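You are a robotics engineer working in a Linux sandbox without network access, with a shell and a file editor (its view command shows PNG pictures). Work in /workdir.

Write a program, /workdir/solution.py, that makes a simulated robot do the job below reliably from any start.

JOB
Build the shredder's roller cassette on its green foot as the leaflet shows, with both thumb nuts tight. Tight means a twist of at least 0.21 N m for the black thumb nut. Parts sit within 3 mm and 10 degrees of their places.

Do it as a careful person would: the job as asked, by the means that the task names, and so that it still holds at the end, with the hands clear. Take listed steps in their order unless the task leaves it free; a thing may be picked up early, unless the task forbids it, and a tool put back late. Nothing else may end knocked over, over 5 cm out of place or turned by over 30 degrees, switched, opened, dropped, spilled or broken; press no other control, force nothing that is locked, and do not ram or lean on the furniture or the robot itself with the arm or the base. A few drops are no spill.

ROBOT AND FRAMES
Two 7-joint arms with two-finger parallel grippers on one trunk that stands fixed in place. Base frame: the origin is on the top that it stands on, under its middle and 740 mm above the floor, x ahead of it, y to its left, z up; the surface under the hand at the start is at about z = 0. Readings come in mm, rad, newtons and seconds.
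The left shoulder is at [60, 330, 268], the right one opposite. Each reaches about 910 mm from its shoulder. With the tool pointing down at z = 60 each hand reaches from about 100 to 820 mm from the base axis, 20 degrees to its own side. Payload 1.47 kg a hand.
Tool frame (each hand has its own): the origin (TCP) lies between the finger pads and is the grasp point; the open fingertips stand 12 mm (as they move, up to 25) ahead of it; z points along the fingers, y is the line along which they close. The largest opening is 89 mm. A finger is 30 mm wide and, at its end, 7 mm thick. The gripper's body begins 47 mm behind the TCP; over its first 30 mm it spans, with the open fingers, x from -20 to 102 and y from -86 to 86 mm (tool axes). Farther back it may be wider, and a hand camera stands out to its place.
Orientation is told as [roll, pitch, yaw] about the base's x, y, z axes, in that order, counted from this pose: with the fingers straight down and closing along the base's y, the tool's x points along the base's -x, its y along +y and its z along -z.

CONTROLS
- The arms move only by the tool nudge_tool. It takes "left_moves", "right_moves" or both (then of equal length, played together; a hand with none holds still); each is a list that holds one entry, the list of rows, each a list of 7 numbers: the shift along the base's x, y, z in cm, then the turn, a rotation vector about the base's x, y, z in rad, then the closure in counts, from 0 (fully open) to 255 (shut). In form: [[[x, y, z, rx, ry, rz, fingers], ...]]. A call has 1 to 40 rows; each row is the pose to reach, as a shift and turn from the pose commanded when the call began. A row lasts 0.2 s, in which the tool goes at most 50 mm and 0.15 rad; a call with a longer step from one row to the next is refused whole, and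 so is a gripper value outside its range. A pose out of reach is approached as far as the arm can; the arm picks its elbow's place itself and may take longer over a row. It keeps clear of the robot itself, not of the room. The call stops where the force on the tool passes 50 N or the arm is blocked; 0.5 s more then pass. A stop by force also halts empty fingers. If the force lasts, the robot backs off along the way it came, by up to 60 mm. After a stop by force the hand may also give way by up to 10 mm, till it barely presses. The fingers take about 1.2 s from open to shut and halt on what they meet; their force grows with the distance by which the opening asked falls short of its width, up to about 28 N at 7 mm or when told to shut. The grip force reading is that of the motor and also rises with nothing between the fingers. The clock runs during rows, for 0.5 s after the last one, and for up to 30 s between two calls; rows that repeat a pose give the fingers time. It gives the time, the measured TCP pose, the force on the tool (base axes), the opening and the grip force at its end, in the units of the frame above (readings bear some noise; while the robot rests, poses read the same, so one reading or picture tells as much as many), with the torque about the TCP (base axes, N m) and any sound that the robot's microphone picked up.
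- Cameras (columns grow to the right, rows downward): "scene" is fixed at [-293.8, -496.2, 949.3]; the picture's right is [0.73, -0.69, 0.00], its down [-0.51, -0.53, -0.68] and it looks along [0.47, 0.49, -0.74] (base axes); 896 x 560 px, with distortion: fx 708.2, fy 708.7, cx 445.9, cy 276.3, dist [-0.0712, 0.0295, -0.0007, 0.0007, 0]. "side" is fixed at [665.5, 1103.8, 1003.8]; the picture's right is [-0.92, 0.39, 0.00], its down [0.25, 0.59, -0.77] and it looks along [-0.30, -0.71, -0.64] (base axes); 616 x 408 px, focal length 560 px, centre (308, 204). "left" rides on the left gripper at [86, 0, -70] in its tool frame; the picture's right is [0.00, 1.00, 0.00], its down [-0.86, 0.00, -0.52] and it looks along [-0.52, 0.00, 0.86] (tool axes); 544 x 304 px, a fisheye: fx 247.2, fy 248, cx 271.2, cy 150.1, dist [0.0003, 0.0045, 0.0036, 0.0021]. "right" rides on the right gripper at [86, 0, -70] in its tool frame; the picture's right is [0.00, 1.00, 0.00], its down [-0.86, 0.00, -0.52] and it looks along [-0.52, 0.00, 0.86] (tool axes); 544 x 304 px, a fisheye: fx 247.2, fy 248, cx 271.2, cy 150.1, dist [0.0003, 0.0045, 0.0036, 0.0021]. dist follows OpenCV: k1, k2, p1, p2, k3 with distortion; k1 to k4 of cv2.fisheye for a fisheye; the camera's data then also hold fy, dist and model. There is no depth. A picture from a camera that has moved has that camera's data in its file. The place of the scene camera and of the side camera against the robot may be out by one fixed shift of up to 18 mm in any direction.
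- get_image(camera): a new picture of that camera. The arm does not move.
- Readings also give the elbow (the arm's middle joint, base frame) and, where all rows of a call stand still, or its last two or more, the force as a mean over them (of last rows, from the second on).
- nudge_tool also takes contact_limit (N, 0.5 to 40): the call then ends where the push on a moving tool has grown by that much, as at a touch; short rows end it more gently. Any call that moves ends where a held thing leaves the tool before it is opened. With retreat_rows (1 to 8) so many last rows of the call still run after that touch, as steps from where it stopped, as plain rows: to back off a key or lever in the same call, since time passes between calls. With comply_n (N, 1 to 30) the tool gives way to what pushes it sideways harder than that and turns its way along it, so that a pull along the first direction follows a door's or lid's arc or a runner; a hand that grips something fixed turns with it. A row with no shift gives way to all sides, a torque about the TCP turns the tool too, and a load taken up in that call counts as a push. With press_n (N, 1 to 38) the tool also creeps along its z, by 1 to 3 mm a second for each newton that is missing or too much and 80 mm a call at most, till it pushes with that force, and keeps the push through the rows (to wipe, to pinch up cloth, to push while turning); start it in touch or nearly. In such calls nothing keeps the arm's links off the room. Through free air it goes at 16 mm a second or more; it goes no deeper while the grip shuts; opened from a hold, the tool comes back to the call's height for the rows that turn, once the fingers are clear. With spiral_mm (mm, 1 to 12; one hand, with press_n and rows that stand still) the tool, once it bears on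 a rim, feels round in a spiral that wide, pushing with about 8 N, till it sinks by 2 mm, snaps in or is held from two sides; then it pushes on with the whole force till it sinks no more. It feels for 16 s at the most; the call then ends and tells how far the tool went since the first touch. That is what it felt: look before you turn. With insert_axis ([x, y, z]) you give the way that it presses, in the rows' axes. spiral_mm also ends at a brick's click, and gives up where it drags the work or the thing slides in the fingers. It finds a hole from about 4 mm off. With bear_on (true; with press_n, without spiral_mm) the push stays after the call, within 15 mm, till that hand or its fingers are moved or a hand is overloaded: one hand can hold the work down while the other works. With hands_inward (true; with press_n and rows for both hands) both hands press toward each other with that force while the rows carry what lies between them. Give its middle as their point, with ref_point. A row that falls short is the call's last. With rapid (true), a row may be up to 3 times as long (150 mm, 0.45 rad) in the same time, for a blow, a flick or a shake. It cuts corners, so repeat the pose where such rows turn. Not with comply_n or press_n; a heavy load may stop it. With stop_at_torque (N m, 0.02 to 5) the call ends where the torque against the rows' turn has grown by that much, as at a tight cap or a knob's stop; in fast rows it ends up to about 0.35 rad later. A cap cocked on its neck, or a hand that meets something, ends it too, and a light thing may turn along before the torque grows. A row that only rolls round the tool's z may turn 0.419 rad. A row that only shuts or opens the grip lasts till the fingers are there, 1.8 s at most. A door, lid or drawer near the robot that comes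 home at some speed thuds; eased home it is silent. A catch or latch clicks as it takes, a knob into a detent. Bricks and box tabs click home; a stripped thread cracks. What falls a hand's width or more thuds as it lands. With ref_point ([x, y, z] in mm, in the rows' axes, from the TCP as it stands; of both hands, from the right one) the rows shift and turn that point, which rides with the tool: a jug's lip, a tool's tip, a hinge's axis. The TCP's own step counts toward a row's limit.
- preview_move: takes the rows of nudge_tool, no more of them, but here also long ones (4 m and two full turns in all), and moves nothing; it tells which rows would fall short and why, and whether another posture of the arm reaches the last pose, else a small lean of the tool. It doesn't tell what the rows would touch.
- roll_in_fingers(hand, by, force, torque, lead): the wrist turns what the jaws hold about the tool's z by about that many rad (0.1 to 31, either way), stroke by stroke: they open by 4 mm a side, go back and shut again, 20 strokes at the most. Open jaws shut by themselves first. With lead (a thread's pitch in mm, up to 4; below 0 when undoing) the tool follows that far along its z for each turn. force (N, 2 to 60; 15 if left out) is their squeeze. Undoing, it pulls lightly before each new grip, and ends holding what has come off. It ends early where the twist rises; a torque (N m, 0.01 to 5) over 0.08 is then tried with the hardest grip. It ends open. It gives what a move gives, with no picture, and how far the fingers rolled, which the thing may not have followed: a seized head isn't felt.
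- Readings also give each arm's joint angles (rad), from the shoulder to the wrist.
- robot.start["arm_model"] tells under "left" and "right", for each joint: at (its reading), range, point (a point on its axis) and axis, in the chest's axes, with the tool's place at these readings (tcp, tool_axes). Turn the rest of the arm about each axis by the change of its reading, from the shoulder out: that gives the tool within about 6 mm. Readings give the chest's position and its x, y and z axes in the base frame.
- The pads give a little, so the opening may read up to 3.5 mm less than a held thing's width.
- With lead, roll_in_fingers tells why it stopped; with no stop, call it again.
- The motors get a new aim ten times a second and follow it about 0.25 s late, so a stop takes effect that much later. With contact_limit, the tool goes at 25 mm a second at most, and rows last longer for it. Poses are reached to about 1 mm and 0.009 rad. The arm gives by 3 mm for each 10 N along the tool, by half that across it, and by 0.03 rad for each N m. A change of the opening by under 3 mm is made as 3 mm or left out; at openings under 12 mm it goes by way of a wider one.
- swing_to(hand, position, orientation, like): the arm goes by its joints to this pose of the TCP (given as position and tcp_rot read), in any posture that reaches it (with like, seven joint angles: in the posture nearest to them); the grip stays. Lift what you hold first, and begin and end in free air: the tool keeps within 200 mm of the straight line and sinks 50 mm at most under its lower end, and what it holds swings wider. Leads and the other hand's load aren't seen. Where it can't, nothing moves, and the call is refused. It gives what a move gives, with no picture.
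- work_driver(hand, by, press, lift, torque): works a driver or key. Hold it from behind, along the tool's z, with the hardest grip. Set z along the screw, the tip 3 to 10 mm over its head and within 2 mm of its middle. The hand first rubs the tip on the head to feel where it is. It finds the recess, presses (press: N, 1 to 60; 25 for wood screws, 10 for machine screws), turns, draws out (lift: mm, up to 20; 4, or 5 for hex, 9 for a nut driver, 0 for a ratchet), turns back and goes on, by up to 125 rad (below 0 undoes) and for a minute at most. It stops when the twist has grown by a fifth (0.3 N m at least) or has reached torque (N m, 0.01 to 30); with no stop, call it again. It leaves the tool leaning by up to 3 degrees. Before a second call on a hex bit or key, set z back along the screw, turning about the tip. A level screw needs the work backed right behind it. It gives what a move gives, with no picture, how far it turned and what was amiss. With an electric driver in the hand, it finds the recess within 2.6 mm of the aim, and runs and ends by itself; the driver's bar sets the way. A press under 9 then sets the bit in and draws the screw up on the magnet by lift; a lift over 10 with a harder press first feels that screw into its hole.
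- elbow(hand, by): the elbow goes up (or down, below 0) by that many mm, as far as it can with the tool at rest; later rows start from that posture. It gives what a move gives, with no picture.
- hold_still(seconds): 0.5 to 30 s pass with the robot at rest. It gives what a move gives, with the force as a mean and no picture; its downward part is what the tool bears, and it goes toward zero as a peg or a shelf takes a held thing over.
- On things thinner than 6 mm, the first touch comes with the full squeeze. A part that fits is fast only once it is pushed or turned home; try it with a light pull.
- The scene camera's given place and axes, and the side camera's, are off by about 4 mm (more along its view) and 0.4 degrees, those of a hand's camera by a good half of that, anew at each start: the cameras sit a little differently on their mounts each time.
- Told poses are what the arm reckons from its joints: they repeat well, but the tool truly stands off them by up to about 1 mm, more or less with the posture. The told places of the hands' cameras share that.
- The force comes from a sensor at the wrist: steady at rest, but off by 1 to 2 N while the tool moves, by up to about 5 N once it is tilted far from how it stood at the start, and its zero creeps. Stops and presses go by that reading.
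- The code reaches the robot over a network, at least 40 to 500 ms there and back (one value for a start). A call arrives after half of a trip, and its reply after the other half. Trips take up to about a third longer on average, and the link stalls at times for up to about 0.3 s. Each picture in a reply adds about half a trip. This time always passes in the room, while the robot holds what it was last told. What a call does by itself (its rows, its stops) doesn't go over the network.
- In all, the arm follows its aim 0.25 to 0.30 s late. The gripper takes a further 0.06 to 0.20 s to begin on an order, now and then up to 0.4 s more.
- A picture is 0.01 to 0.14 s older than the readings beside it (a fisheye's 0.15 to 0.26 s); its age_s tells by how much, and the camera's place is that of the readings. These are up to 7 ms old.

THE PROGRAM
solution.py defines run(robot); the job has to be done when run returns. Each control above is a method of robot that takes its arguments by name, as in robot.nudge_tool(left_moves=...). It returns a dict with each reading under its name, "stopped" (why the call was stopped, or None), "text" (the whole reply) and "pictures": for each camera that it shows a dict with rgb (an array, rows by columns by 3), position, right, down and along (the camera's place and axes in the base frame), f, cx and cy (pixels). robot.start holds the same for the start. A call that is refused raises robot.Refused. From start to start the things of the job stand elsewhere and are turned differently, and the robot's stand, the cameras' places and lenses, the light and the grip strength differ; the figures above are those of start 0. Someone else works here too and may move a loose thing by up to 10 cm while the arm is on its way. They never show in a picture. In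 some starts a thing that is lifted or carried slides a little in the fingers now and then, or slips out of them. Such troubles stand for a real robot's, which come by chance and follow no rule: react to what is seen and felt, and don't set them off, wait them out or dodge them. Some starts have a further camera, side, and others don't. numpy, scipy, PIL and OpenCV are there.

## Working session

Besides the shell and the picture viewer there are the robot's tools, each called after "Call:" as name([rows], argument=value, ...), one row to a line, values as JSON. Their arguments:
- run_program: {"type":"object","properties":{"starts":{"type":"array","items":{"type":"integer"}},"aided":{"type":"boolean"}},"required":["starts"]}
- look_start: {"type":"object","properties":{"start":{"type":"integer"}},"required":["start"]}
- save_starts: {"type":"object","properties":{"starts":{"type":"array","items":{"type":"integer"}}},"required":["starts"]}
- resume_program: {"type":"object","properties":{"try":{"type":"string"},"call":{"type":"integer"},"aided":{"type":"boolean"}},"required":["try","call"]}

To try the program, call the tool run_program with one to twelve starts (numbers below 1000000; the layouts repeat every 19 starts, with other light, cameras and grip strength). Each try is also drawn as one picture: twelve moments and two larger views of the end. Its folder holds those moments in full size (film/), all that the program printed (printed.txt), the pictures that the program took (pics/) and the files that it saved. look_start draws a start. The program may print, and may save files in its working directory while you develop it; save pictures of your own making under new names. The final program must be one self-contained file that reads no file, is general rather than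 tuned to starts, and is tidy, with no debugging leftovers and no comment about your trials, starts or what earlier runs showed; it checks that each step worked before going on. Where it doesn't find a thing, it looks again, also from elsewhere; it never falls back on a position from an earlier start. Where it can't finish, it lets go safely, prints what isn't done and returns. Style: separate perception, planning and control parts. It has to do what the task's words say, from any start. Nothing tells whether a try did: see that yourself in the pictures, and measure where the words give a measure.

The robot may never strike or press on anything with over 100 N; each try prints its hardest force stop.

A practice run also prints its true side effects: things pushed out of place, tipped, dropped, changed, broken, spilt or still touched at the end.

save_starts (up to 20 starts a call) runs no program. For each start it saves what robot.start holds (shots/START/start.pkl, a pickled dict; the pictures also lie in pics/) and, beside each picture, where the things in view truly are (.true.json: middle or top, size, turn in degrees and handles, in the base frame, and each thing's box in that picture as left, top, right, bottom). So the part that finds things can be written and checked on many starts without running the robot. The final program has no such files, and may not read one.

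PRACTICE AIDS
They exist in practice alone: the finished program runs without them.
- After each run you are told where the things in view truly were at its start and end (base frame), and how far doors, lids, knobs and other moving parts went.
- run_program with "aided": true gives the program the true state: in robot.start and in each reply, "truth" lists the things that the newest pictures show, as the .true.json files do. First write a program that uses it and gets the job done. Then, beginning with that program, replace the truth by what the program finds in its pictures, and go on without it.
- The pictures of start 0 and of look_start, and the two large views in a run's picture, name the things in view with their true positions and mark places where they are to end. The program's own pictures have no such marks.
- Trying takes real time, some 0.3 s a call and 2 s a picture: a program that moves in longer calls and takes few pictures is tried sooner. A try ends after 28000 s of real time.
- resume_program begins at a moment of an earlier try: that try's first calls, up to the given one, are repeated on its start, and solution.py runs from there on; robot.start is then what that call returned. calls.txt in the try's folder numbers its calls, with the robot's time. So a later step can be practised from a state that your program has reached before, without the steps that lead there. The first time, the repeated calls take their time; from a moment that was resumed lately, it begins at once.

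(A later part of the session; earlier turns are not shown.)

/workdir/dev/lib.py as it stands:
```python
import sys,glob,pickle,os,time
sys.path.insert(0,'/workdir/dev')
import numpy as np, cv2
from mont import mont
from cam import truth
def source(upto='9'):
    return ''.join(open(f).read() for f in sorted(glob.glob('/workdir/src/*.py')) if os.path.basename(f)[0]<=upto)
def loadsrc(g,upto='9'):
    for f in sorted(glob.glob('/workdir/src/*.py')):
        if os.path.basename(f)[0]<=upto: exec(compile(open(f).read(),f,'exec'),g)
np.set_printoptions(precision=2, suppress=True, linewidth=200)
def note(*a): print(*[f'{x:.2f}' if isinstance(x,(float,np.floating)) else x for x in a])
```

Call:
run_program(starts=[100,101,102,103,104,105,106,107,108,109,110,111])

```text
start 100: the program ran to its end; ended at 791 s after 564 calls; force stops 0; side effects: hw spacer is still touched; picture: runs/058_start100/film.png
truly, at the start (base frame, mm): cream gear middle [434.0, 398.0, 6.0], turned 132.0 degrees; cream gear middle [244.0, 457.0, 6.0], turned -157.0 degrees; black gear cover middle [171.0, -43.0, 4.0], turned 6.0 degrees; ribbed steel ring middle [556.0, 412.0, 6.0], turned 172.0 degrees; blue spacer middle [479.0, -68.0, 6.0], turned 16.0 degrees; ribbed steel ring middle [392.0, -110.0, 6.0], turned -102.0 degrees; blue spacer middle [116.0, -257.0, 6.0], turned 13.0 degrees; ribbed steel ring middle [254.0, 326.0, 6.0], turned 60.0 degrees; blue spacer middle [507.0, 5.0, 6.0], turned -171.0 degrees; ribbed steel ring middle [153.0, 152.0, 6.0], turned 119.0 degrees; blue spacer middle [434.0, -221.0, 6.0], turned 122.0 degrees; ribbed steel ring middle [366.0, 235.0, 6.0], turned 134.0 degrees; blue spacer middle [378.0, -357.0, 6.0], turned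 -155.0 degrees; green end plate middle [551.0, -286.0, 5.0], turned 107.0 degrees; bronze bush middle [224.0, 35.0, 9.0], turned -76.0 degrees; bronze bush middle [411.0, 77.0, 9.0], turned 169.0 degrees
truly, at the end (base frame, mm): cream gear middle [330.0, 72.0, 24.0], turned 90.0 degrees; cream gear middle [330.0, 28.0, 24.0], turned 160.0 degrees; black gear cover middle [330.0, 50.0, 35.0], turned 90.0 degrees; ribbed steel ring middle [330.0, 72.0, 67.0], turned 91.0 degrees; blue spacer middle [330.0, 72.0, 56.0], turned 30.0 degrees; ribbed steel ring middle [330.0, 72.0, 45.0], turned -90.0 degrees; blue spacer middle [117.0, -257.0, 6.0], turned 13.0 degrees; ribbed steel ring middle [330.0, 28.0, 78.0], turned 39.0 degrees; blue spacer middle [330.0, 72.0, 78.0], turned -130.0 degrees; ribbed steel ring middle [330.0, 72.0, 89.0], turned 151.0 degrees; blue spacer middle [330.0, 28.0, 67.0], turned 121.0 degrees; ribbed steel ring middle [330.0, 28.0, 56.0], turned 100.0 degrees; blue spacer middle [330.0, 28.0, 45.0], turned -139.0 degrees; green end plate middle [551.0, -286.0, 5.0], turned 107.0 degrees; bronze bush middle [224.0, 35.0, 9.0], turned -76.0 degrees; bronze bush middle [411.0, 77.0, 9.0], turned 169.0 degrees
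Trying again, as there is no way for the spacer.
Trying again, as there is no way for the spacer.
Trying again, as there is no way for the spacer.
Trying again, as there is no way for the spacer.
Trying again, as there is no way for the spacer.
Trying again, as there is no way for the spacer.
Trying again, as there is no way for the spacer.
Trying again, as there is no way for the spacer.
Trying again, as there is no way for the spacer.
Trying again, as there is no way for the spacer.
Not done, as the spacer could not be seated. Still to be fitted: spacer, end plate, bush, bush, thumb nut, thumb nut.
The right hand may not be clear, as there is no way for the spacer.

start 101: the program ran to its end; ended at 1294 s after 602 calls; force stops 0; side effects: none; picture: runs/058_start101/film.png
truly, at the start (base frame, mm): cream gear middle [475.0, 154.0, 6.0], turned -90.0 degrees; cream gear middle [275.0, 199.0, 6.0], turned 132.0 degrees; black gear cover middle [235.0, -235.0, 4.0], turned 51.0 degrees; ribbed steel ring middle [186.0, 308.0, 6.0], turned -166.0 degrees; blue spacer middle [565.0, -234.0, 6.0], turned -116.0 degrees; ribbed steel ring middle [158.0, 27.0, 6.0], turned -97.0 degrees; blue spacer middle [435.0, -14.0, 6.0], turned 9.0 degrees; ribbed steel ring middle [370.0, 220.0, 6.0], turned -85.0 degrees; blue spacer middle [506.0, -60.0, 6.0], turned 18.0 degrees; ribbed steel ring middle [568.0, 410.0, 6.0], turned 112.0 degrees; blue spacer middle [239.0, -18.0, 6.0], turned -4.0 degrees; ribbed steel ring middle [389.0, 373.0, 6.0], turned 66.0 degrees; blue spacer middle [562.0, -302.0, 6.0], turned 146.0 degrees; green end plate middle [429.0, -158.0, 5.0], turned -98.0 degrees; bronze bush middle [302.0, 372.0, 9.0],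 turned 130.0 degrees; bronze bush middle [179.0, 432.0, 9.0], turned 111.0 degrees
truly, at the end (base frame, mm): cream gear middle [330.0, 72.0, 24.0], turned -90.0 degrees; cream gear middle [330.0, 28.0, 24.0], turned 100.0 degrees; black gear cover middle [330.0, 50.0, 35.0], turned 90.0 degrees; ribbed steel ring middle [330.0, 72.0, 89.0], turned -151.0 degrees; blue spacer middle [330.0, 72.0, 78.0], turned -42.0 degrees; ribbed steel ring middle [330.0, 72.0, 45.0], turned -27.0 degrees; blue spacer middle [330.0, 72.0, 56.0], turned 8.0 degrees; ribbed steel ring middle [330.0, 28.0, 78.0], turned -80.0 degrees; blue spacer middle [330.0, 28.0, 89.0], turned 77.0 degrees; ribbed steel ring middle [330.0, 72.0, 67.0], turned 30.0 degrees; blue spacer middle [330.0, 28.0, 67.0], turned -4.0 degrees; ribbed steel ring middle [330.0, 28.0, 56.0], turned 39.0 degrees; blue spacer middle [330.0, 28.0, 45.0], turned 149.0 degrees; green end plate middle [330.0, 50.0, 101.0], turned -90.0 degrees; bronze bush middle [330.0, 72.0, 106.0], turned 116.0 degrees; bronze bush middle [330.0, 28.0, 106.0], turned 63.0 degrees
A thumb nut is tightened to 0.24 N m.
A thumb nut is tightened to 0.24 N m.
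The cassette is built and both thumb nuts are tight.

start 102: the program ran to its end; ended at 1412 s after 700 calls; force stops 0; side effects: none; picture: runs/058_start102/film.png
truly, at the start (base frame, mm): cream gear middle [447.0, 406.0, 6.0], turned 132.0 degrees; cream gear middle [652.0, 267.0, 6.0], turned 133.0 degrees; black gear cover middle [11.0, 174.0, 4.0], turned 141.0 degrees; ribbed steel ring middle [488.0, 582.0, 6.0], turned 61.0 degrees; blue spacer middle [56.0, -101.0, 6.0], turned -13.0 degrees; ribbed steel ring middle [312.0, 534.0, 6.0], turned -35.0 degrees; blue spacer middle [218.0, 295.0, 6.0], turned 121.0 degrees; ribbed steel ring middle [610.0, 395.0, 6.0], turned 94.0 degrees; blue spacer middle [158.0, 166.0, 6.0], turned -92.0 degrees; ribbed steel ring middle [642.0, 553.0, 6.0], turned -98.0 degrees; blue spacer middle [200.0, 119.0, 6.0], turned -63.0 degrees; ribbed steel ring middle [283.0, 351.0, 6.0], turned 160.0 degrees; blue spacer middle [131.0, -2.0, 6.0], turned 134.0 degrees; green end plate middle [240.0, -176.0, 5.0], turned -44.0 degrees; bronze bush middle [559.0, 442.0, 9.0], turned 121.0 degrees; bronze bush middle [371.0, 387.0, 9.0], turned 166.0 degrees
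truly, at the end (base frame, mm): cream gear middle [324.0, 211.0, 24.0], turned 115.0 degrees; cream gear middle [355.0, 242.0, 24.0], turned 165.0 degrees; black gear cover middle [340.0, 227.0, 35.0], turned -135.0 degrees; ribbed steel ring middle [355.0, 242.0, 45.0], turned 45.0 degrees; blue spacer middle [355.0, 242.0, 56.0], turned 58.0 degrees; ribbed steel ring middle [324.0, 211.0, 56.0], turned -2.0 degrees; blue spacer middle [324.0, 210.0, 89.0], turned 165.0 degrees; ribbed steel ring middle [355.0, 242.0, 67.0], turned 164.0 degrees; blue spacer middle [324.0, 210.0, 67.0], turned -63.0 degrees; ribbed steel ring middle [355.0, 242.0, 89.0], turned -77.0 degrees; blue spacer middle [324.0, 211.0, 45.0], turned 0.0 degrees; ribbed steel ring middle [324.0, 211.0, 78.0], turned 175.0 degrees; blue spacer middle [355.0, 241.0, 78.0], turned -180.0 degrees; green end plate middle [339.0, 226.0, 101.0], turned 45.0 degrees; bronze bush middle [355.0, 242.0, 106.0], turned 121.0 degrees; bronze bush middle [324.0, 210.0, 106.0], turned 150.0 degrees
Trying again, as the left hand did not get where it was sent (stopped in row 16 (left hand): the held thing left the tool; the commanded pose is now the measured one).
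Trying again, as the left hand did not get where it was sent (stopped in row 5 (left hand): the held thing left the tool; the commanded pose is now the measured one).
Trying again, as the left hand did not get where it was sent (stopped in row 22 (left hand): the held thing left the tool; the commanded pose is now the measured one).
A thumb nut is tightened to 0.27 N m.
A thumb nut is tightened to 0.30 N m.
The cassette is built and both thumb nuts are tight.

start 103: the program ran to its end; ended at 1194 s after 539 calls; force stops 0; side effects: none; picture: runs/058_start103/film.png
truly, at the start (base frame, mm): cream gear middle [463.0, 191.0, 6.0], turned -17.0 degrees; cream gear middle [258.0, 331.0, 6.0], turned -110.0 degrees; black gear cover middle [313.0, -122.0, 4.0], turned -95.0 degrees; ribbed steel ring middle [127.0, 435.0, 6.0], turned -91.0 degrees; blue spacer middle [179.0, 0.0, 6.0], turned -78.0 degrees; ribbed steel ring middle [210.0, 113.0, 6.0], turned 114.0 degrees; blue spacer middle [449.0, 12.0, 6.0], turned 81.0 degrees; ribbed steel ring middle [358.0, 297.0, 6.0], turned -107.0 degrees; blue spacer middle [125.0, 21.0, 6.0], turned 21.0 degrees; ribbed steel ring middle [313.0, 438.0, 6.0], turned -107.0 degrees; blue spacer middle [523.0, -32.0, 6.0], turned 80.0 degrees; ribbed steel ring middle [467.0, 351.0, 6.0], turned 17.0 degrees; blue spacer middle [333.0, -256.0, 6.0], turned 46.0 degrees; green end plate middle [562.0, -165.0, 5.0], turned 90.0 degrees; bronze bush middle [252.0, 205.0, 9.0], turned -148.0 degrees; bronze bush middle [516.0, 477.0, 9.0], turned 89.0 degrees
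truly, at the end (base frame, mm): cream gear middle [330.0, 122.0, 24.0], turned -29.0 degrees; cream gear middle [330.0, 78.0, 24.0], turned -141.0 degrees; black gear cover middle [330.0, 100.0, 35.0], turned -90.0 degrees; ribbed steel ring middle [330.0, 122.0, 89.0], turned -149.0 degrees; ribbed steel ring middle [330.0, 122.0, 67.0], turned 90.0 degrees; blue spacer middle [330.0, 78.0, 45.0], turned 67.0 degrees; ribbed steel ring middle [330.0, 78.0, 56.0], turned -138.0 degrees; ribbed steel ring middle [330.0, 122.0, 45.0], turned -149.0 degrees; blue spacer middle [330.0, 122.0, 78.0], turned 139.0 degrees; ribbed steel ring middle [330.0, 78.0, 78.0], turned -21.0 degrees; blue spacer middle [330.0, 78.0, 67.0], turned 45.0 degrees; green end plate middle [330.0, 100.0, 101.0], turned 90.0 degrees; bronze bush middle [330.0, 78.0, 106.0], turned -59.0 degrees; bronze bush middle [330.0, 122.0, 106.0], turned -1.0 degrees; black thumb nut middle [330.0, 175.0, 115.0], turned 31.0 degrees; black thumb nut middle [330.0, 25.0, 115.0], turned 102.0 degrees
A thumb nut is tightened to 0.30 N m.
A thumb nut is tightened to 0.30 N m.
The cassette is built and both thumb nuts are tight.

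start 104: the program ran to its end; ended at 1525 s after 652 calls; force stops 0; side effects: none; picture: runs/058_start104/film.png
truly, at the start (base frame, mm): cream gear middle [424.0, 57.0, 6.0], turned 40.0 degrees; cream gear middle [408.0, 169.0, 6.0], turned -82.0 degrees; black gear cover middle [247.0, -298.0, 4.0], turned -46.0 degrees; ribbed steel ring middle [187.0, 122.0, 6.0], turned 114.0 degrees; blue spacer middle [424.0, -42.0, 6.0], turned -99.0 degrees; ribbed steel ring middle [406.0, 434.0, 6.0], turned 98.0 degrees; blue spacer middle [447.0, -373.0, 6.0], turned 28.0 degrees; ribbed steel ring middle [488.0, 145.0, 6.0], turned -109.0 degrees; blue spacer middle [185.0, -161.0, 6.0], turned -123.0 degrees; ribbed steel ring middle [199.0, 293.0, 6.0], turned 37.0 degrees; blue spacer middle [488.0, -43.0, 6.0], turned -7.0 degrees; ribbed steel ring middle [501.0, 311.0, 6.0], turned 29.0 degrees; blue spacer middle [390.0, -350.0, 6.0], turned 134.0 degrees; green end plate middle [565.0, -227.0, 5.0], turned -55.0 degrees; bronze bush middle [345.0, 269.0, 9.0], turned -175.0 degrees; bronze bush middle [227.0, 218.0, 9.0], turned -38.0 degrees
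truly, at the end (base frame, mm): cream gear middle [330.0, 28.0, 24.0], turned -20.0 degrees; cream gear middle [330.0, 72.0, 24.0], turned -149.0 degrees; black gear cover middle [330.0, 50.0, 35.0], turned 90.0 degrees; ribbed steel ring middle [330.0, 72.0, 45.0], turned 88.0 degrees; blue spacer middle [330.0, 28.0, 45.0], turned -98.0 degrees; ribbed steel ring middle [330.0, 28.0, 56.0], turned 42.0 degrees; ribbed steel ring middle [330.0, 72.0, 89.0], turned -89.0 degrees; blue spacer middle [330.0, 28.0, 89.0], turned -135.0 degrees; ribbed steel ring middle [330.0, 28.0, 78.0], turned 39.0 degrees; blue spacer middle [330.0, 72.0, 56.0], turned 53.0 degrees; ribbed steel ring middle [330.0, 72.0, 67.0], turned -90.0 degrees; blue spacer middle [330.0, 72.0, 78.0], turned 150.0 degrees; green end plate middle [330.0, 50.0, 101.0], turned -90.0 degrees; bronze bush middle [330.0, 72.0, 106.0], turned 138.0 degrees; bronze bush middle [330.0, 28.0, 106.0], turned -35.0 degrees; black thumb nut middle [330.0, 125.0, 115.0], turned 86.0 degrees
Trying again, as the fingers missed the ring.
Trying again, as the left hand did not get where it was sent (stopped in row 6 (left hand): the held thing left the tool; the commanded pose is now the measured one).
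A thumb nut is tightened to 0.30 N m.
A thumb nut is tightened to 0.25 N m.
The cassette is built and both thumb nuts are tight.

start 105: the program ran to its end; ended at 1471 s after 619 calls; force stops 0; side effects: none; picture: runs/058_start105/film.png
truly, at the start (base frame, mm): cream gear middle [151.0, 70.0, 6.0], turned 123.0 degrees; cream gear middle [229.0, 359.0, 6.0], turned 5.0 degrees; black gear cover middle [201.0, -104.0, 4.0], turned -119.0 degrees; ribbed steel ring middle [155.0, 205.0, 6.0], turned 115.0 degrees; blue spacer middle [219.0, -277.0, 6.0], turned 132.0 degrees; ribbed steel ring middle [338.0, 331.0, 6.0], turned -165.0 degrees; blue spacer middle [378.0, 248.0, 6.0], turned 159.0 degrees; ribbed steel ring middle [448.0, 239.0, 6.0], turned -72.0 degrees; blue spacer middle [235.0, -342.0, 6.0], turned -123.0 degrees; ribbed steel ring middle [301.0, 465.0, 6.0], turned -144.0 degrees; blue spacer middle [380.0, 83.0, 6.0], turned -116.0 degrees; ribbed steel ring middle [171.0, 528.0, 6.0], turned 152.0 degrees; blue spacer middle [327.0, -134.0, 6.0], turned -85.0 degrees; green end plate middle [410.0, -173.0, 5.0], turned 75.0 degrees; bronze bush middle [412.0, 148.0, 9.0], turned -176.0 degrees; bronze bush middle [474.0, 49.0, 9.0], turned 145.0 degrees
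truly, at the end (base frame, mm): cream gear middle [280.0, 172.0, 24.0], turned 150.0 degrees; cream gear middle [280.0, 128.0, 24.0], turned 40.0 degrees; black gear cover middle [280.0, 150.0, 35.0], turned -90.0 degrees; ribbed steel ring middle [280.0, 172.0, 89.0], turned 91.0 degrees; blue spacer middle [280.0, 172.0, 78.0], turned 135.0 degrees; ribbed steel ring middle [280.0, 128.0, 56.0], turned 161.0 degrees; blue spacer middle [279.0, 128.0, 67.0], turned 115.0 degrees; ribbed steel ring middle [280.0, 128.0, 78.0], turned -20.0 degrees; blue spacer middle [280.0, 128.0, 89.0], turned -110.0 degrees; ribbed steel ring middle [280.0, 172.0, 45.0], turned -149.0 degrees; blue spacer middle [280.0, 172.0, 56.0], turned -117.0 degrees; ribbed steel ring middle [280.0, 172.0, 67.0], turned 90.0 degrees; green end plate middle [280.0, 150.0, 101.0], turned 90.0 degrees; bronze bush middle [280.0, 172.0, 106.0], turned -178.0 degrees; bronze bush middle [280.0, 128.0, 106.0], turned -163.0 degrees; black thumb nut middle [280.0, 75.0, 115.0], turned 115.0 degrees
Trying again, as the left hand did not get where it was sent (stopped in row 12 (left hand): the held thing left the tool; the commanded pose is now the measured one).
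A thumb nut is tightened to 0.30 N m.
A thumb nut is tightened to 0.25 N m.
The cassette is built and both thumb nuts are tight.

start 106: the program ran to its end; ended at 1323 s after 610 calls; force stops 0; side effects: none; picture: runs/058_start106/film.png
truly, at the start (base frame, mm): cream gear middle [271.0, -39.0, 6.0], turned 114.0 degrees; cream gear middle [135.0, -163.0, 6.0], turned 34.0 degrees; black gear cover middle [175.0, -514.0, 4.0], turned 28.0 degrees; ribbed steel ring middle [139.0, -5.0, 6.0], turned 100.0 degrees; blue spacer middle [487.0, -200.0, 6.0], turned -95.0 degrees; ribbed steel ring middle [456.0, -347.0, 6.0], turned -172.0 degrees; blue spacer middle [179.0, -267.0, 6.0], turned 87.0 degrees; ribbed steel ring middle [235.0, 66.0, 6.0], turned 78.0 degrees; blue spacer middle [336.0, -616.0, 6.0], turned -77.0 degrees; ribbed steel ring middle [367.0, 69.0, 6.0], turned -13.0 degrees; blue spacer middle [280.0, -678.0, 6.0], turned 103.0 degrees; ribbed steel ring middle [612.0, 40.0, 6.0], turned -172.0 degrees; blue spacer middle [167.0, -347.0, 6.0], turned 34.0 degrees; green end plate middle [459.0, -592.0, 5.0], turned -108.0 degrees; bronze bush middle [334.0, -505.0, 9.0], turned -150.0 degrees; bronze bush middle [442.0, -38.0, 9.0], turned 74.0 degrees
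truly, at the end (base frame, mm): cream gear middle [330.0, -228.0, 24.0], turned 151.0 degrees; cream gear middle [330.0, -272.0, 24.0], turned 40.0 degrees; black gear cover middle [330.0, -250.0, 35.0], turned 90.0 degrees; ribbed steel ring middle [330.0, -272.0, 78.0], turned -139.0 degrees; blue spacer middle [330.0, -272.0, 67.0], turned -87.0 degrees; ribbed steel ring middle [330.0, -272.0, 56.0], turned -139.0 degrees; blue spacer middle [330.0, -228.0, 78.0], turned 126.0 degrees; ribbed steel ring middle [330.0, -228.0, 67.0], turned 89.0 degrees; ribbed steel ring middle [330.0, -228.0, 45.0], turned -31.0 degrees; ribbed steel ring middle [330.0, -228.0, 89.0], turned -149.0 degrees; blue spacer middle [330.0, -272.0, 89.0], turned 46.0 degrees; green end plate middle [330.0, -250.0, 101.0], turned -90.0 degrees; bronze bush middle [330.0, -272.0, 106.0], turned 45.0 degrees; bronze bush middle [330.0, -228.0, 106.0], turned 89.0 degrees; black thumb nut middle [330.0, -325.0, 115.0], turned 133.0 degrees; black thumb nut middle [330.0, -175.0, 115.0], turned -70.0 degrees
Trying again, as the fingers did not get down to the spacer.
Trying again, as the bush is no longer where it was.
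A thumb nut is tightened to 0.27 N m.
A thumb nut is tightened to 0.25 N m.
The cassette is built and both thumb nuts are tight.

start 107: the program ran to its end; ended at 1295 s after 649 calls; force stops 0; side effects: none; picture: runs/058_start107/film.png
truly, at the start (base frame, mm): cream gear middle [498.0, 121.0, 6.0], turned -84.0 degrees; cream gear middle [251.0, 391.0, 6.0], turned 151.0 degrees; black gear cover middle [137.0, -132.0, 4.0], turned -103.0 degrees; ribbed steel ring middle [404.0, 423.0, 6.0], turned -82.0 degrees; blue spacer middle [227.0, -1.0, 6.0], turned 167.0 degrees; ribbed steel ring middle [94.0, 228.0, 6.0], turned 54.0 degrees; blue spacer middle [261.0, -257.0, 6.0], turned -159.0 degrees; ribbed steel ring middle [556.0, 410.0, 6.0], turned -81.0 degrees; blue spacer middle [368.0, -384.0, 6.0], turned -158.0 degrees; ribbed steel ring middle [234.0, 247.0, 6.0], turned 104.0 degrees; blue spacer middle [288.0, -314.0, 6.0], turned 138.0 degrees; ribbed steel ring middle [417.0, 270.0, 6.0], turned 125.0 degrees; blue spacer middle [401.0, -216.0, 6.0], turned 63.0 degrees; green end plate middle [457.0, -83.0, 5.0], turned 61.0 degrees; bronze bush middle [422.0, 102.0, 9.0], turned 30.0 degrees; bronze bush middle [302.0, -111.0, 9.0], turned 90.0 degrees
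truly, at the end (base frame, mm): cream gear middle [330.0, 28.0, 24.0], turned -23.0 degrees; cream gear middle [330.0, 72.0, 24.0], turned 154.0 degrees; black gear cover middle [330.0, 50.0, 35.0], turned -90.0 degrees; ribbed steel ring middle [330.0, 72.0, 67.0], turned -90.0 degrees; blue spacer middle [330.0, 28.0, 45.0], turned 168.0 degrees; ribbed steel ring middle [330.0, 72.0, 89.0], turned 90.0 degrees; blue spacer middle [330.0, 28.0, 89.0], turned -164.0 degrees; ribbed steel ring middle [330.0, 28.0, 56.0], turned -81.0 degrees; blue spacer middle [330.0, 28.0, 67.0], turned -143.0 degrees; ribbed steel ring middle [330.0, 28.0, 78.0], turned 100.0 degrees; blue spacer middle [330.0, 71.0, 78.0], turned 136.0 degrees; ribbed steel ring middle [330.0, 72.0, 45.0], turned 92.0 degrees; blue spacer middle [330.0, 72.0, 56.0], turned 78.0 degrees; green end plate middle [330.0, 50.0, 101.0], turned 90.0 degrees; bronze bush middle [330.0, 28.0, 106.0], turned 120.0 degrees; bronze bush middle [330.0, 72.0, 106.0], turned 60.0 degrees
Trying again, as the fingers missed the ring.
A thumb nut is tightened to 0.30 N m.
A thumb nut is tightened to 0.30 N m.
The cassette is built and both thumb nuts are tight.

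start 108: the program ran to its end; ended at 1475 s after 743 calls; force stops 0; side effects: none; picture: runs/058_start108/film.png
truly, at the start (base frame, mm): cream gear middle [446.0, 66.0, 6.0], turned -172.0 degrees; cream gear middle [152.0, 454.0, 6.0], turned -161.0 degrees; black gear cover middle [111.0, -73.0, 4.0], turned 94.0 degrees; ribbed steel ring middle [304.0, 293.0, 6.0], turned -122.0 degrees; blue spacer middle [510.0, -372.0, 6.0], turned 26.0 degrees; ribbed steel ring middle [219.0, 150.0, 6.0], turned -20.0 degrees; blue spacer middle [324.0, -330.0, 6.0], turned -68.0 degrees; ribbed steel ring middle [230.0, 26.0, 6.0], turned 136.0 degrees; blue spacer middle [517.0, -184.0, 6.0], turned -60.0 degrees; ribbed steel ring middle [353.0, 538.0, 6.0], turned 81.0 degrees; blue spacer middle [433.0, 133.0, 6.0], turned 148.0 degrees; ribbed steel ring middle [517.0, 359.0, 6.0], turned -77.0 degrees; blue spacer middle [290.0, -128.0, 6.0], turned 86.0 degrees; green end plate middle [448.0, -187.0, 5.0], turned 86.0 degrees; bronze bush middle [278.0, 440.0, 9.0], turned -170.0 degrees; bronze bush middle [465.0, 210.0, 9.0], turned 54.0 degrees
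truly, at the end (base frame, mm): cream gear middle [330.0, 122.0, 24.0], turned -149.0 degrees; cream gear middle [330.0, 78.0, 24.0], turned 100.0 degrees; black gear cover middle [330.0, 100.0, 35.0], turned 90.0 degrees; ribbed steel ring middle [330.0, 78.0, 78.0], turned 160.0 degrees; blue spacer middle [330.0, 122.0, 78.0], turned 42.0 degrees; ribbed steel ring middle [330.0, 122.0, 67.0], turned -30.0 degrees; blue spacer middle [330.0, 122.0, 56.0], turned 86.0 degrees; ribbed steel ring middle [330.0, 122.0, 45.0], turned 89.0 degrees; blue spacer middle [330.0, 78.0, 89.0], turned 32.0 degrees; ribbed steel ring middle [330.0, 78.0, 56.0], turned 40.0 degrees; blue spacer middle [330.0, 79.0, 67.0], turned 104.0 degrees; ribbed steel ring middle [330.0, 122.0, 89.0], turned -90.0 degrees; blue spacer middle [329.0, 78.0, 45.0], turned 84.0 degrees; green end plate middle [330.0, 100.0, 101.0], turned 90.0 degrees; bronze bush middle [330.0, 78.0, 106.0], turned 145.0 degrees; bronze bush middle [330.0, 122.0, 106.0], turned 54.0 degrees
Trying again, as the left hand did not get where it was sent (stopped in row 23 (left hand): the held thing left the tool; the commanded pose is now the measured one).
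Trying again, as the right hand did not get where it was sent (stopped in row 28 (right hand): the held thing left the tool; the commanded pose is now the measured one).
Trying again, as the left hand did not get where it was sent (stopped in row 5 (left hand): the held thing left the tool; the commanded pose is now the measured one).
Trying again, as the right hand did not get where it was sent (stopped in row 18 (right hand): the held thing left the tool; the commanded pose is now the measured one).
A thumb nut is tightened to 0.27 N m.
Trying again, as the left hand did not get where it was sent (stopped in row 10 (left hand): the held thing left the tool; the commanded pose is now the measured one).
A thumb nut is tightened to 0.30 N m.
The cassette is built and both thumb nuts are tight.

start 109: the program ran to its end; ended at 1527 s after 716 calls; force stops 0; side effects: none; picture: runs/058_start109/film.png
truly, at the start (base frame, mm): cream gear middle [135.0, 202.0, 6.0], turned -95.0 degrees; cream gear middle [369.0, 450.0, 6.0], turned -138.0 degrees; black gear cover middle [313.0, -76.0, 4.0], turned -79.0 degrees; ribbed steel ring middle [483.0, 284.0, 6.0], turned -80.0 degrees; blue spacer middle [110.0, 38.0, 6.0], turned -177.0 degrees; ribbed steel ring middle [315.0, 325.0, 6.0], turned 44.0 degrees; blue spacer middle [167.0, 93.0, 6.0], turned 24.0 degrees; ribbed steel ring middle [252.0, 419.0, 6.0], turned 160.0 degrees; blue spacer middle [358.0, -296.0, 6.0], turned -87.0 degrees; ribbed steel ring middle [475.0, 550.0, 6.0], turned -144.0 degrees; blue spacer middle [134.0, -146.0, 6.0], turned 4.0 degrees; ribbed steel ring middle [483.0, 463.0, 6.0], turned -3.0 degrees; blue spacer middle [229.0, -246.0, 6.0],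 turned -173.0 degrees; green end plate middle [561.0, -140.0, 5.0], turned 24.0 degrees; bronze bush middle [249.0, 151.0, 9.0], turned 146.0 degrees; bronze bush middle [498.0, 375.0, 9.0], turned -12.0 degrees
truly, at the end (base frame, mm): cream gear middle [330.0, 128.0, 24.0], turned -144.0 degrees; cream gear middle [330.0, 172.0, 24.0], turned 153.0 degrees; black gear cover middle [330.0, 150.0, 35.0], turned -90.0 degrees; ribbed steel ring middle [330.0, 128.0, 78.0], turned -20.0 degrees; blue spacer middle [330.0, 128.0, 89.0], turned -157.0 degrees; ribbed steel ring middle [330.0, 172.0, 67.0], turned -30.0 degrees; blue spacer middle [329.0, 128.0, 45.0], turned 24.0 degrees; ribbed steel ring middle [330.0, 172.0, 89.0], turned 90.0 degrees; blue spacer middle [330.0, 172.0, 56.0], turned -84.0 degrees; ribbed steel ring middle [330.0, 172.0, 45.0], turned -150.0 degrees; blue spacer middle [330.0, 128.0, 67.0], turned -2.0 degrees; ribbed steel ring middle [330.0, 128.0, 56.0], turned -18.0 degrees; blue spacer middle [330.0, 172.0, 78.0], turned -175.0 degrees; green end plate middle [330.0, 150.0, 101.0], turned 90.0 degrees; bronze bush middle [330.0, 128.0, 106.0], turned -137.0 degrees; bronze bush middle [330.0, 172.0, 106.0], turned -133.0 degrees
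Trying again, as the gear is no longer where it was.
Trying again, as the right hand did not get where it was sent (stopped in row 5 (right hand): the held thing left the tool; the commanded pose is now the measured one).
A thumb nut is tightened to 0.27 N m.
A thumb nut is tightened to 0.25 N m.
The cassette is built and both thumb nuts are tight.

start 110: the program ran to its end; ended at 1188 s after 597 calls; force stops 0; side effects: none; picture: runs/058_start110/film.png
truly, at the start (base frame, mm): cream gear middle [278.0, -31.0, 6.0], turned 127.0 degrees; cream gear middle [222.0, 248.0, 6.0], turned 2.0 degrees; black gear cover middle [280.0, -162.0, 4.0], turned 13.0 degrees; ribbed steel ring middle [335.0, 538.0, 6.0], turned -18.0 degrees; blue spacer middle [492.0, -250.0, 6.0], turned -61.0 degrees; ribbed steel ring middle [197.0, 401.0, 6.0], turned 41.0 degrees; blue spacer middle [484.0, 70.0, 6.0], turned -6.0 degrees; ribbed steel ring middle [352.0, 395.0, 6.0], turned 113.0 degrees; blue spacer middle [216.0, 158.0, 6.0], turned -75.0 degrees; ribbed steel ring middle [470.0, 607.0, 6.0], turned -28.0 degrees; blue spacer middle [435.0, -71.0, 6.0], turned 84.0 degrees; ribbed steel ring middle [483.0, 413.0, 6.0], turned -108.0 degrees; blue spacer middle [496.0, -143.0, 6.0], turned -73.0 degrees; green end plate middle [400.0, 57.0, 5.0], turned 89.0 degrees; bronze bush middle [407.0, 304.0, 9.0], turned 96.0 degrees; bronze bush middle [417.0, 222.0, 9.0], turned 139.0 degrees
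truly, at the end (base frame, mm): cream gear middle [330.0, 172.0, 24.0], turned 150.0 degrees; cream gear middle [330.0, 128.0, 24.0], turned -20.0 degrees; black gear cover middle [330.0, 150.0, 35.0], turned 90.0 degrees; ribbed steel ring middle [330.0, 128.0, 78.0], turned -81.0 degrees; blue spacer middle [330.0, 128.0, 67.0], turned -60.0 degrees; ribbed steel ring middle [330.0, 172.0, 89.0], turned 30.0 degrees; blue spacer middle [330.0, 128.0, 89.0], turned 68.0 degrees; ribbed steel ring middle [330.0, 172.0, 45.0], turned 89.0 degrees; blue spacer middle [330.0, 172.0, 56.0], turned -43.0 degrees; ribbed steel ring middle [330.0, 172.0, 67.0], turned -91.0 degrees; blue spacer middle [330.0, 129.0, 45.0], turned 65.0 degrees; ribbed steel ring middle [330.0, 128.0, 56.0], turned -142.0 degrees; blue spacer middle [329.0, 172.0, 78.0], turned -73.0 degrees; green end plate middle [330.0, 150.0, 101.0], turned 90.0 degrees; bronze bush middle [330.0, 172.0, 106.0], turned 95.0 degrees; bronze bush middle [330.0, 128.0, 106.0], turned 63.0 degrees
A thumb nut is tightened to 0.30 N m.
A thumb nut is tightened to 0.25 N m.
The cassette is built and both thumb nuts are tight.

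start 111: the program ran to its end; ended at 1273 s after 631 calls; force stops 0; side effects: none; picture: runs/058_start111/film.png
truly, at the start (base frame, mm): cream gear middle [137.0, 35.0, 6.0], turned 174.0 degrees; cream gear middle [167.0, 350.0, 6.0], turned 36.0 degrees; black gear cover middle [196.0, -297.0, 4.0], turned -73.0 degrees; ribbed steel ring middle [115.0, 476.0, 6.0], turned -121.0 degrees; blue spacer middle [452.0, -79.0, 6.0], turned -21.0 degrees; ribbed steel ring middle [322.0, 281.0, 6.0], turned 173.0 degrees; blue spacer middle [383.0, -92.0, 6.0], turned -23.0 degrees; ribbed steel ring middle [486.0, 418.0, 6.0], turned 166.0 degrees; blue spacer middle [244.0, -80.0, 6.0], turned 174.0 degrees; ribbed steel ring middle [306.0, 424.0, 6.0], turned 68.0 degrees; blue spacer middle [215.0, -142.0, 6.0], turned 17.0 degrees; ribbed steel ring middle [85.0, 169.0, 6.0], turned -34.0 degrees; blue spacer middle [374.0, -34.0, 6.0], turned 125.0 degrees; green end plate middle [417.0, -290.0, 5.0], turned 132.0 degrees; bronze bush middle [401.0, 145.0, 9.0], turned 77.0 degrees; bronze bush middle [355.0, 535.0, 9.0], turned -117.0 degrees
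truly, at the end (base frame, mm): cream gear middle [280.0, 122.0, 24.0], turned 29.0 degrees; black gear cover middle [280.0, 100.0, 35.0], turned 90.0 degrees; ribbed steel ring middle [280.0, 78.0, 78.0], turned 161.0 degrees; blue spacer middle [280.0, 78.0, 67.0], turned 2.0 degrees; ribbed steel ring middle [280.0, 78.0, 56.0], turned 161.0 degrees; blue spacer middle [279.0, 122.0, 56.0], turned -23.0 degrees; ribbed steel ring middle [280.0, 122.0, 67.0], turned 91.0 degrees; blue spacer middle [280.0, 78.0, 89.0], turned 159.0 degrees; ribbed steel ring middle [280.0, 122.0, 45.0], turned 29.0 degrees; blue spacer middle [280.0, 122.0, 78.0], turned 21.0 degrees; ribbed steel ring middle [280.0, 122.0, 89.0], turned 29.0 degrees; blue spacer middle [281.0, 78.0, 45.0], turned 123.0 degrees; green end plate middle [280.0, 100.0, 101.0], turned -90.0 degrees; bronze bush middle [280.0, 122.0, 106.0], turned 77.0 degrees; bronze bush middle [280.0, 78.0, 106.0], turned -163.0 degrees; black thumb nut middle [280.0, 25.0, 115.0], turned 73.0 degrees
Trying again, as the fingers missed the gear.
A thumb nut is tightened to 0.30 N m.
A thumb nut is tightened to 0.25 N m.
The cassette is built and both thumb nuts are tight.
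```

View /workdir/runs/058_start100/film.png

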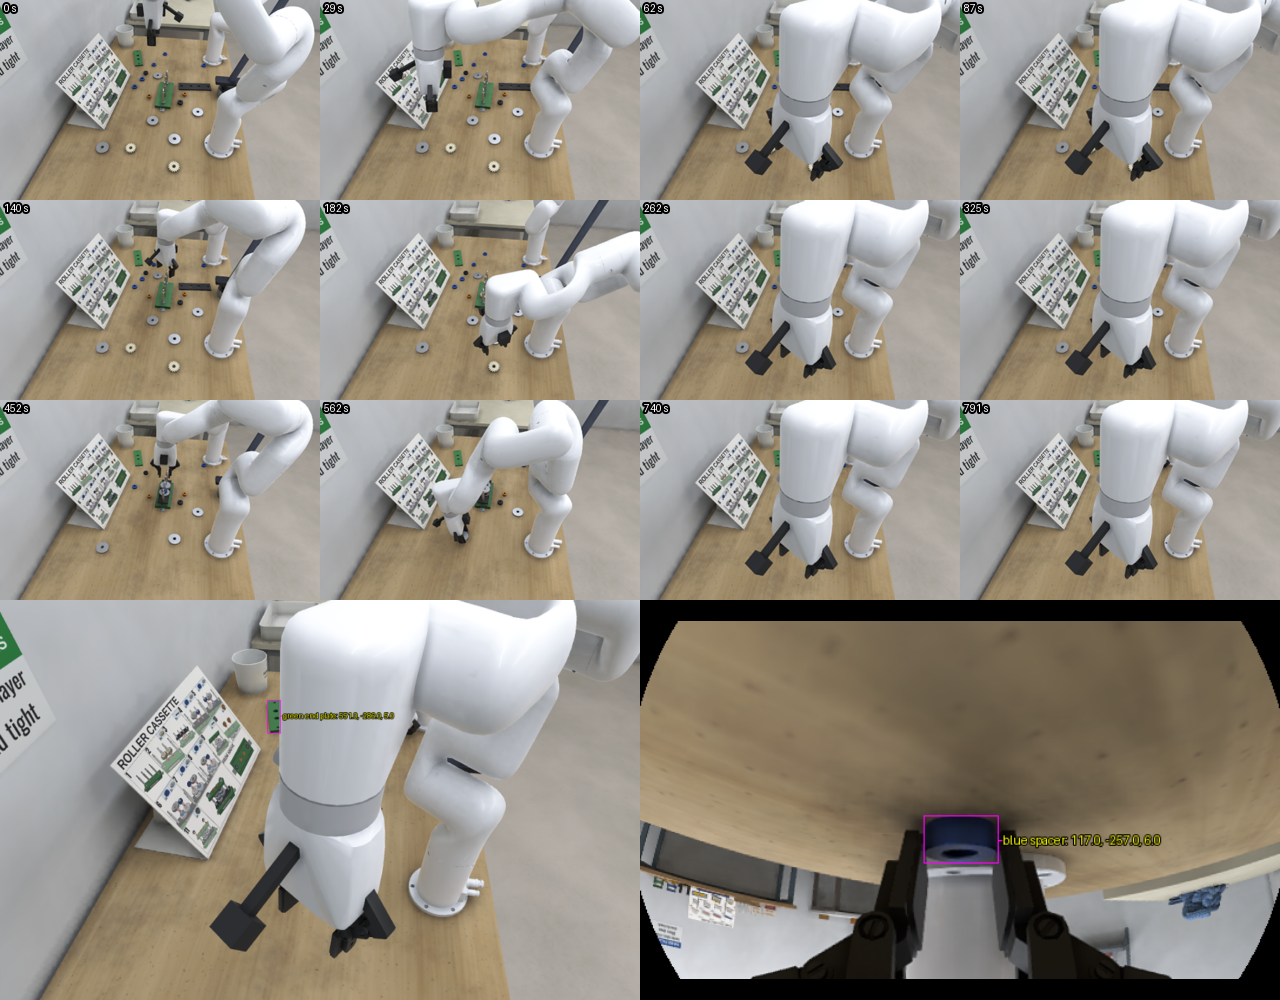

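```bash
cd /workdir; ls runs/058_start100; tail -40 runs/058_start100/calls.txt | cut -c1-220; cat dev/harness.py; cat dev/dbg.py
```

```text
calls.txt
film
film.png
pics
printed.txt
solution.py
525 781.7 s preview_move
526 781.9 s preview_move
527 782.1 s preview_move
528 782.3 s preview_move
529 782.5 s preview_move
530 782.7 s preview_move
531 783.2 s preview_move
532 783.4 s preview_move
533 783.5 s preview_move
534 783.7 s preview_move
535 784.1 s preview_move
536 784.3 s preview_move
537 784.5 s preview_move
538 784.7 s preview_move
539 785.0 s preview_move
540 785.3 s preview_move
541 785.5 s preview_move
542 785.7 s preview_move
543 785.9 s preview_move
544 786.1 s preview_move
545 786.3 s preview_move
546 786.5 s preview_move
547 786.7 s preview_move
548 786.9 s preview_move
549 787.1 s preview_move
550 787.3 s preview_move
551 787.5 s preview_move
552 787.8 s preview_move
553 788.0 s preview_move
554 788.2 s preview_move
555 788.4 s preview_move
556 788.9 s preview_move
557 789.0 s preview_move
558 789.3 s preview_move
559 789.5 s preview_move
560 789.7 s preview_move
561 789.9 s preview_move
562 790.1 s preview_move
563 790.3 s preview_move
564 790.5 s preview_move


# ------------------------------------------------------------------ development only
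import pickle, time as _time, traceback
np.set_printoptions(precision=2, suppress=True, linewidth=200)
_LOG = []
def note(*a):
    _LOG.append(' '.join(f'{x:.2f}' if isinstance(x, (float, np.floating)) else str(x) for x in a))
    with open('log.txt', 'a') as f: f.write(_LOG[-1] + '\n')
class _Spy:
    def __init__(s, r):
        s.r = r; s.start = r.start; s.Refused = r.Refused; s.last = r.start; s.shots = []; s.n = 0; s.calls = []
    def __getattr__(s, name):
        def call(**k):
            s.n += 1
            out = getattr(s.r, name)(**k)
            if name == 'get_image':
                c = k['camera']
                s.shots.append(dict(side=c, pic=out['pictures'][c], reading={a: b for a, b in s.last.items() if a.startswith(c + '_') or a == 'time'}, truth=out.get('truth')))
                note('    pic', len(s.shots) - 1, c, 'call', s.n)
                if out.get('truth') and c + '_position' in s.last:
                    p = np.array(s.last[c + '_position'])
                    near = sorted((t for t in out['truth'] if np.hypot(*(p[:2] - t['centre'][:2])) < 16), key=lambda t: -t['centre'][2])[:1]
                    for t in near: note('    truth', t['name'], t['centre'], t['yaw'], t['tilt'], 'tcp', p)
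            elif name == 'preview_move':
                if 'would fall short' in out['text']: note('    preview', out['text'][:260].replace('\n', ' '))
            else:
                s.last = out
                s.calls.append({a: b for a, b in out.items() if a not in ('pictures', 'truth', 'text')})
                if out['stopped']: note('    stop', s.n, out['stopped'])
                for l in out['text'].split('\n'):
                    if 'sound' in l or 'heard' in l: note('    sound', s.n, l[:100])
            return out
        return call
_run = run
def run(robot):
    spy = _Spy(robot); t0 = _time.time(); c0 = _time.process_time()
    global print
    _print = print
    def print(*a): _print(*a); note('PRINT', *a)
    try: _run(spy)
    except Exception: print(traceback.format_exc()[-1200:])
    finally:
        print('sim %.0f s, real %.0f s, cpu %.0f s, %d calls, %d pics' % (spy.last['time'], _time.time() - t0, _time.process_time() - c0, spy.n, len(spy.shots)))
        pickle.dump(dict(shots=spy.shots, start=robot.start, calls=spy.calls), open('shots.pkl', 'wb'))
from lib import *
import re
loadsrc(globals(),'9')
class Run:
    def __init__(s,name):
        s.dir=f'/workdir/runs/{name}'; s.d=pickle.load(open(s.dir+'/shots.pkl','rb')); s.log=open(s.dir+'/log.txt').read().split('\n')
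        class R: pass
        r=R(); r.start=s.d['start']; s.job=Job(r); s.arms={a.side:a for a in s.job.arms}
        for l in s.log:
            if l.startswith('gauge'):
                v=list(map(float,re.findall(r'-?\d+\.?\d*',l))); a=s.arms[l.split()[1]]; a.foot=np.array([v[0],v[1],0,deg(v[2]),0,0]); a.mount=np.array(v[3:9])
    def pic(s,i):
        sh=s.d['shots'][i]; a=s.arms[sh['side']]; a.link.reading=sh['reading']; return a,a.picture(sh['pic']),sh
def overlay(p,sets,centre,half=75,z=4,cols=((255,0,0),(0,255,255),(255,255,0))):
    c=np.clip(np.round(centre).astype(int),half,[544-half,304-half]); im=cv2.resize(np.clip(p.smooth,0,255).astype(np.uint8)[c[1]-half:c[1]+half,c[0]-half:c[0]+half],None,fx=z,fy=z,interpolation=cv2.INTER_CUBIC)
    for P,col in zip(sets,cols):
        for q in P-c+half: cv2.circle(im,(int(((q[0]+.5)*z-.5)*16),int(((q[1]+.5)*z-.5)*16)),18,col,-1,cv2.LINE_AA,4)
    return im
def model_px(p,kind,place): return p.project(put(visible(partial(part_edges,kind),p,place),place)[0])
def replay(name,upto):
    """the bench as it was after picture upto-1"""
    r=Run(name); b=r.job.bench; b.note_foot(r.arms['left'].foot)
    for i in range(upto):
        a,p,sh=r.pic(i); b.note_wood(p); b.note_parts(p)
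        if i==22:
            for q in b.loose: q.certain=q.sightings>1
    return r,b
```

```bash
cd /workdir; grep -v preview_move runs/058_start100/calls.txt | tail -14; grep -n "" runs/058_start100/calls.txt | sed -n 365,395p; ls runs/058_start100/pics | tail -4; cat runs/058_start100/pics/$(ls runs/058_start100/pics | grep json | tail -1)
```

```text
355 712.6 s get_image
356 713.9 s nudge_tool
357 716.6 s nudge_tool
358 719.5 s nudge_tool
359 720.6 s nudge_tool
360 723.4 s nudge_tool
361 723.5 s get_image
363 729.7 s nudge_tool
365 734.6 s nudge_tool
366 740.4 s nudge_tool
367 740.5 s get_image
368 742.2 s nudge_tool
369 745.0 s nudge_tool
370 746.5 s nudge_tool
365:365 734.6 s nudge_tool
366:366 740.4 s nudge_tool
367:367 740.5 s get_image
368:368 742.2 s nudge_tool
369:369 745.0 s nudge_tool
370:370 746.5 s nudge_tool
371:371 747.0 s preview_move
372:372 747.2 s preview_move
373:373 747.4 s preview_move
374:374 747.6 s preview_move
375:375 747.8 s preview_move
376:376 748.0 s preview_move
377:377 748.1 s preview_move
378:378 748.3 s preview_move
379:379 748.5 s preview_move
380:380 748.7 s preview_move
381:381 748.9 s preview_move
382:382 749.1 s preview_move
383:383 749.2 s preview_move
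384:384 749.5 s preview_move
385:385 749.7 s preview_move
386:386 749.9 s preview_move
387:387 750.5 s preview_move
388:388 750.7 s preview_move
389:389 750.9 s preview_move
390:390 751.1 s preview_move
391:391 751.3 s preview_move
392:392 751.5 s preview_move
393:393 751.8 s preview_move
394:394 751.9 s preview_move
395:395 752.1 s preview_move
409_left.json
409_left.png
416_right.json
416_right.png
{"position": [226.4, -152.9, 94.5], "right": [0.7086, -0.7056, -0.0008], "down": [-0.3042, -0.3065, 0.902], "along": [-0.6367, -0.6389, -0.4318], "f": 247.2, "cx": 271.2, "cy": 150.1, "fy": 248.0, "dist": [0.0003, 0.0045, 0.0036, 0.0021], "model": "fisheye", "age_s": 0.209}
```

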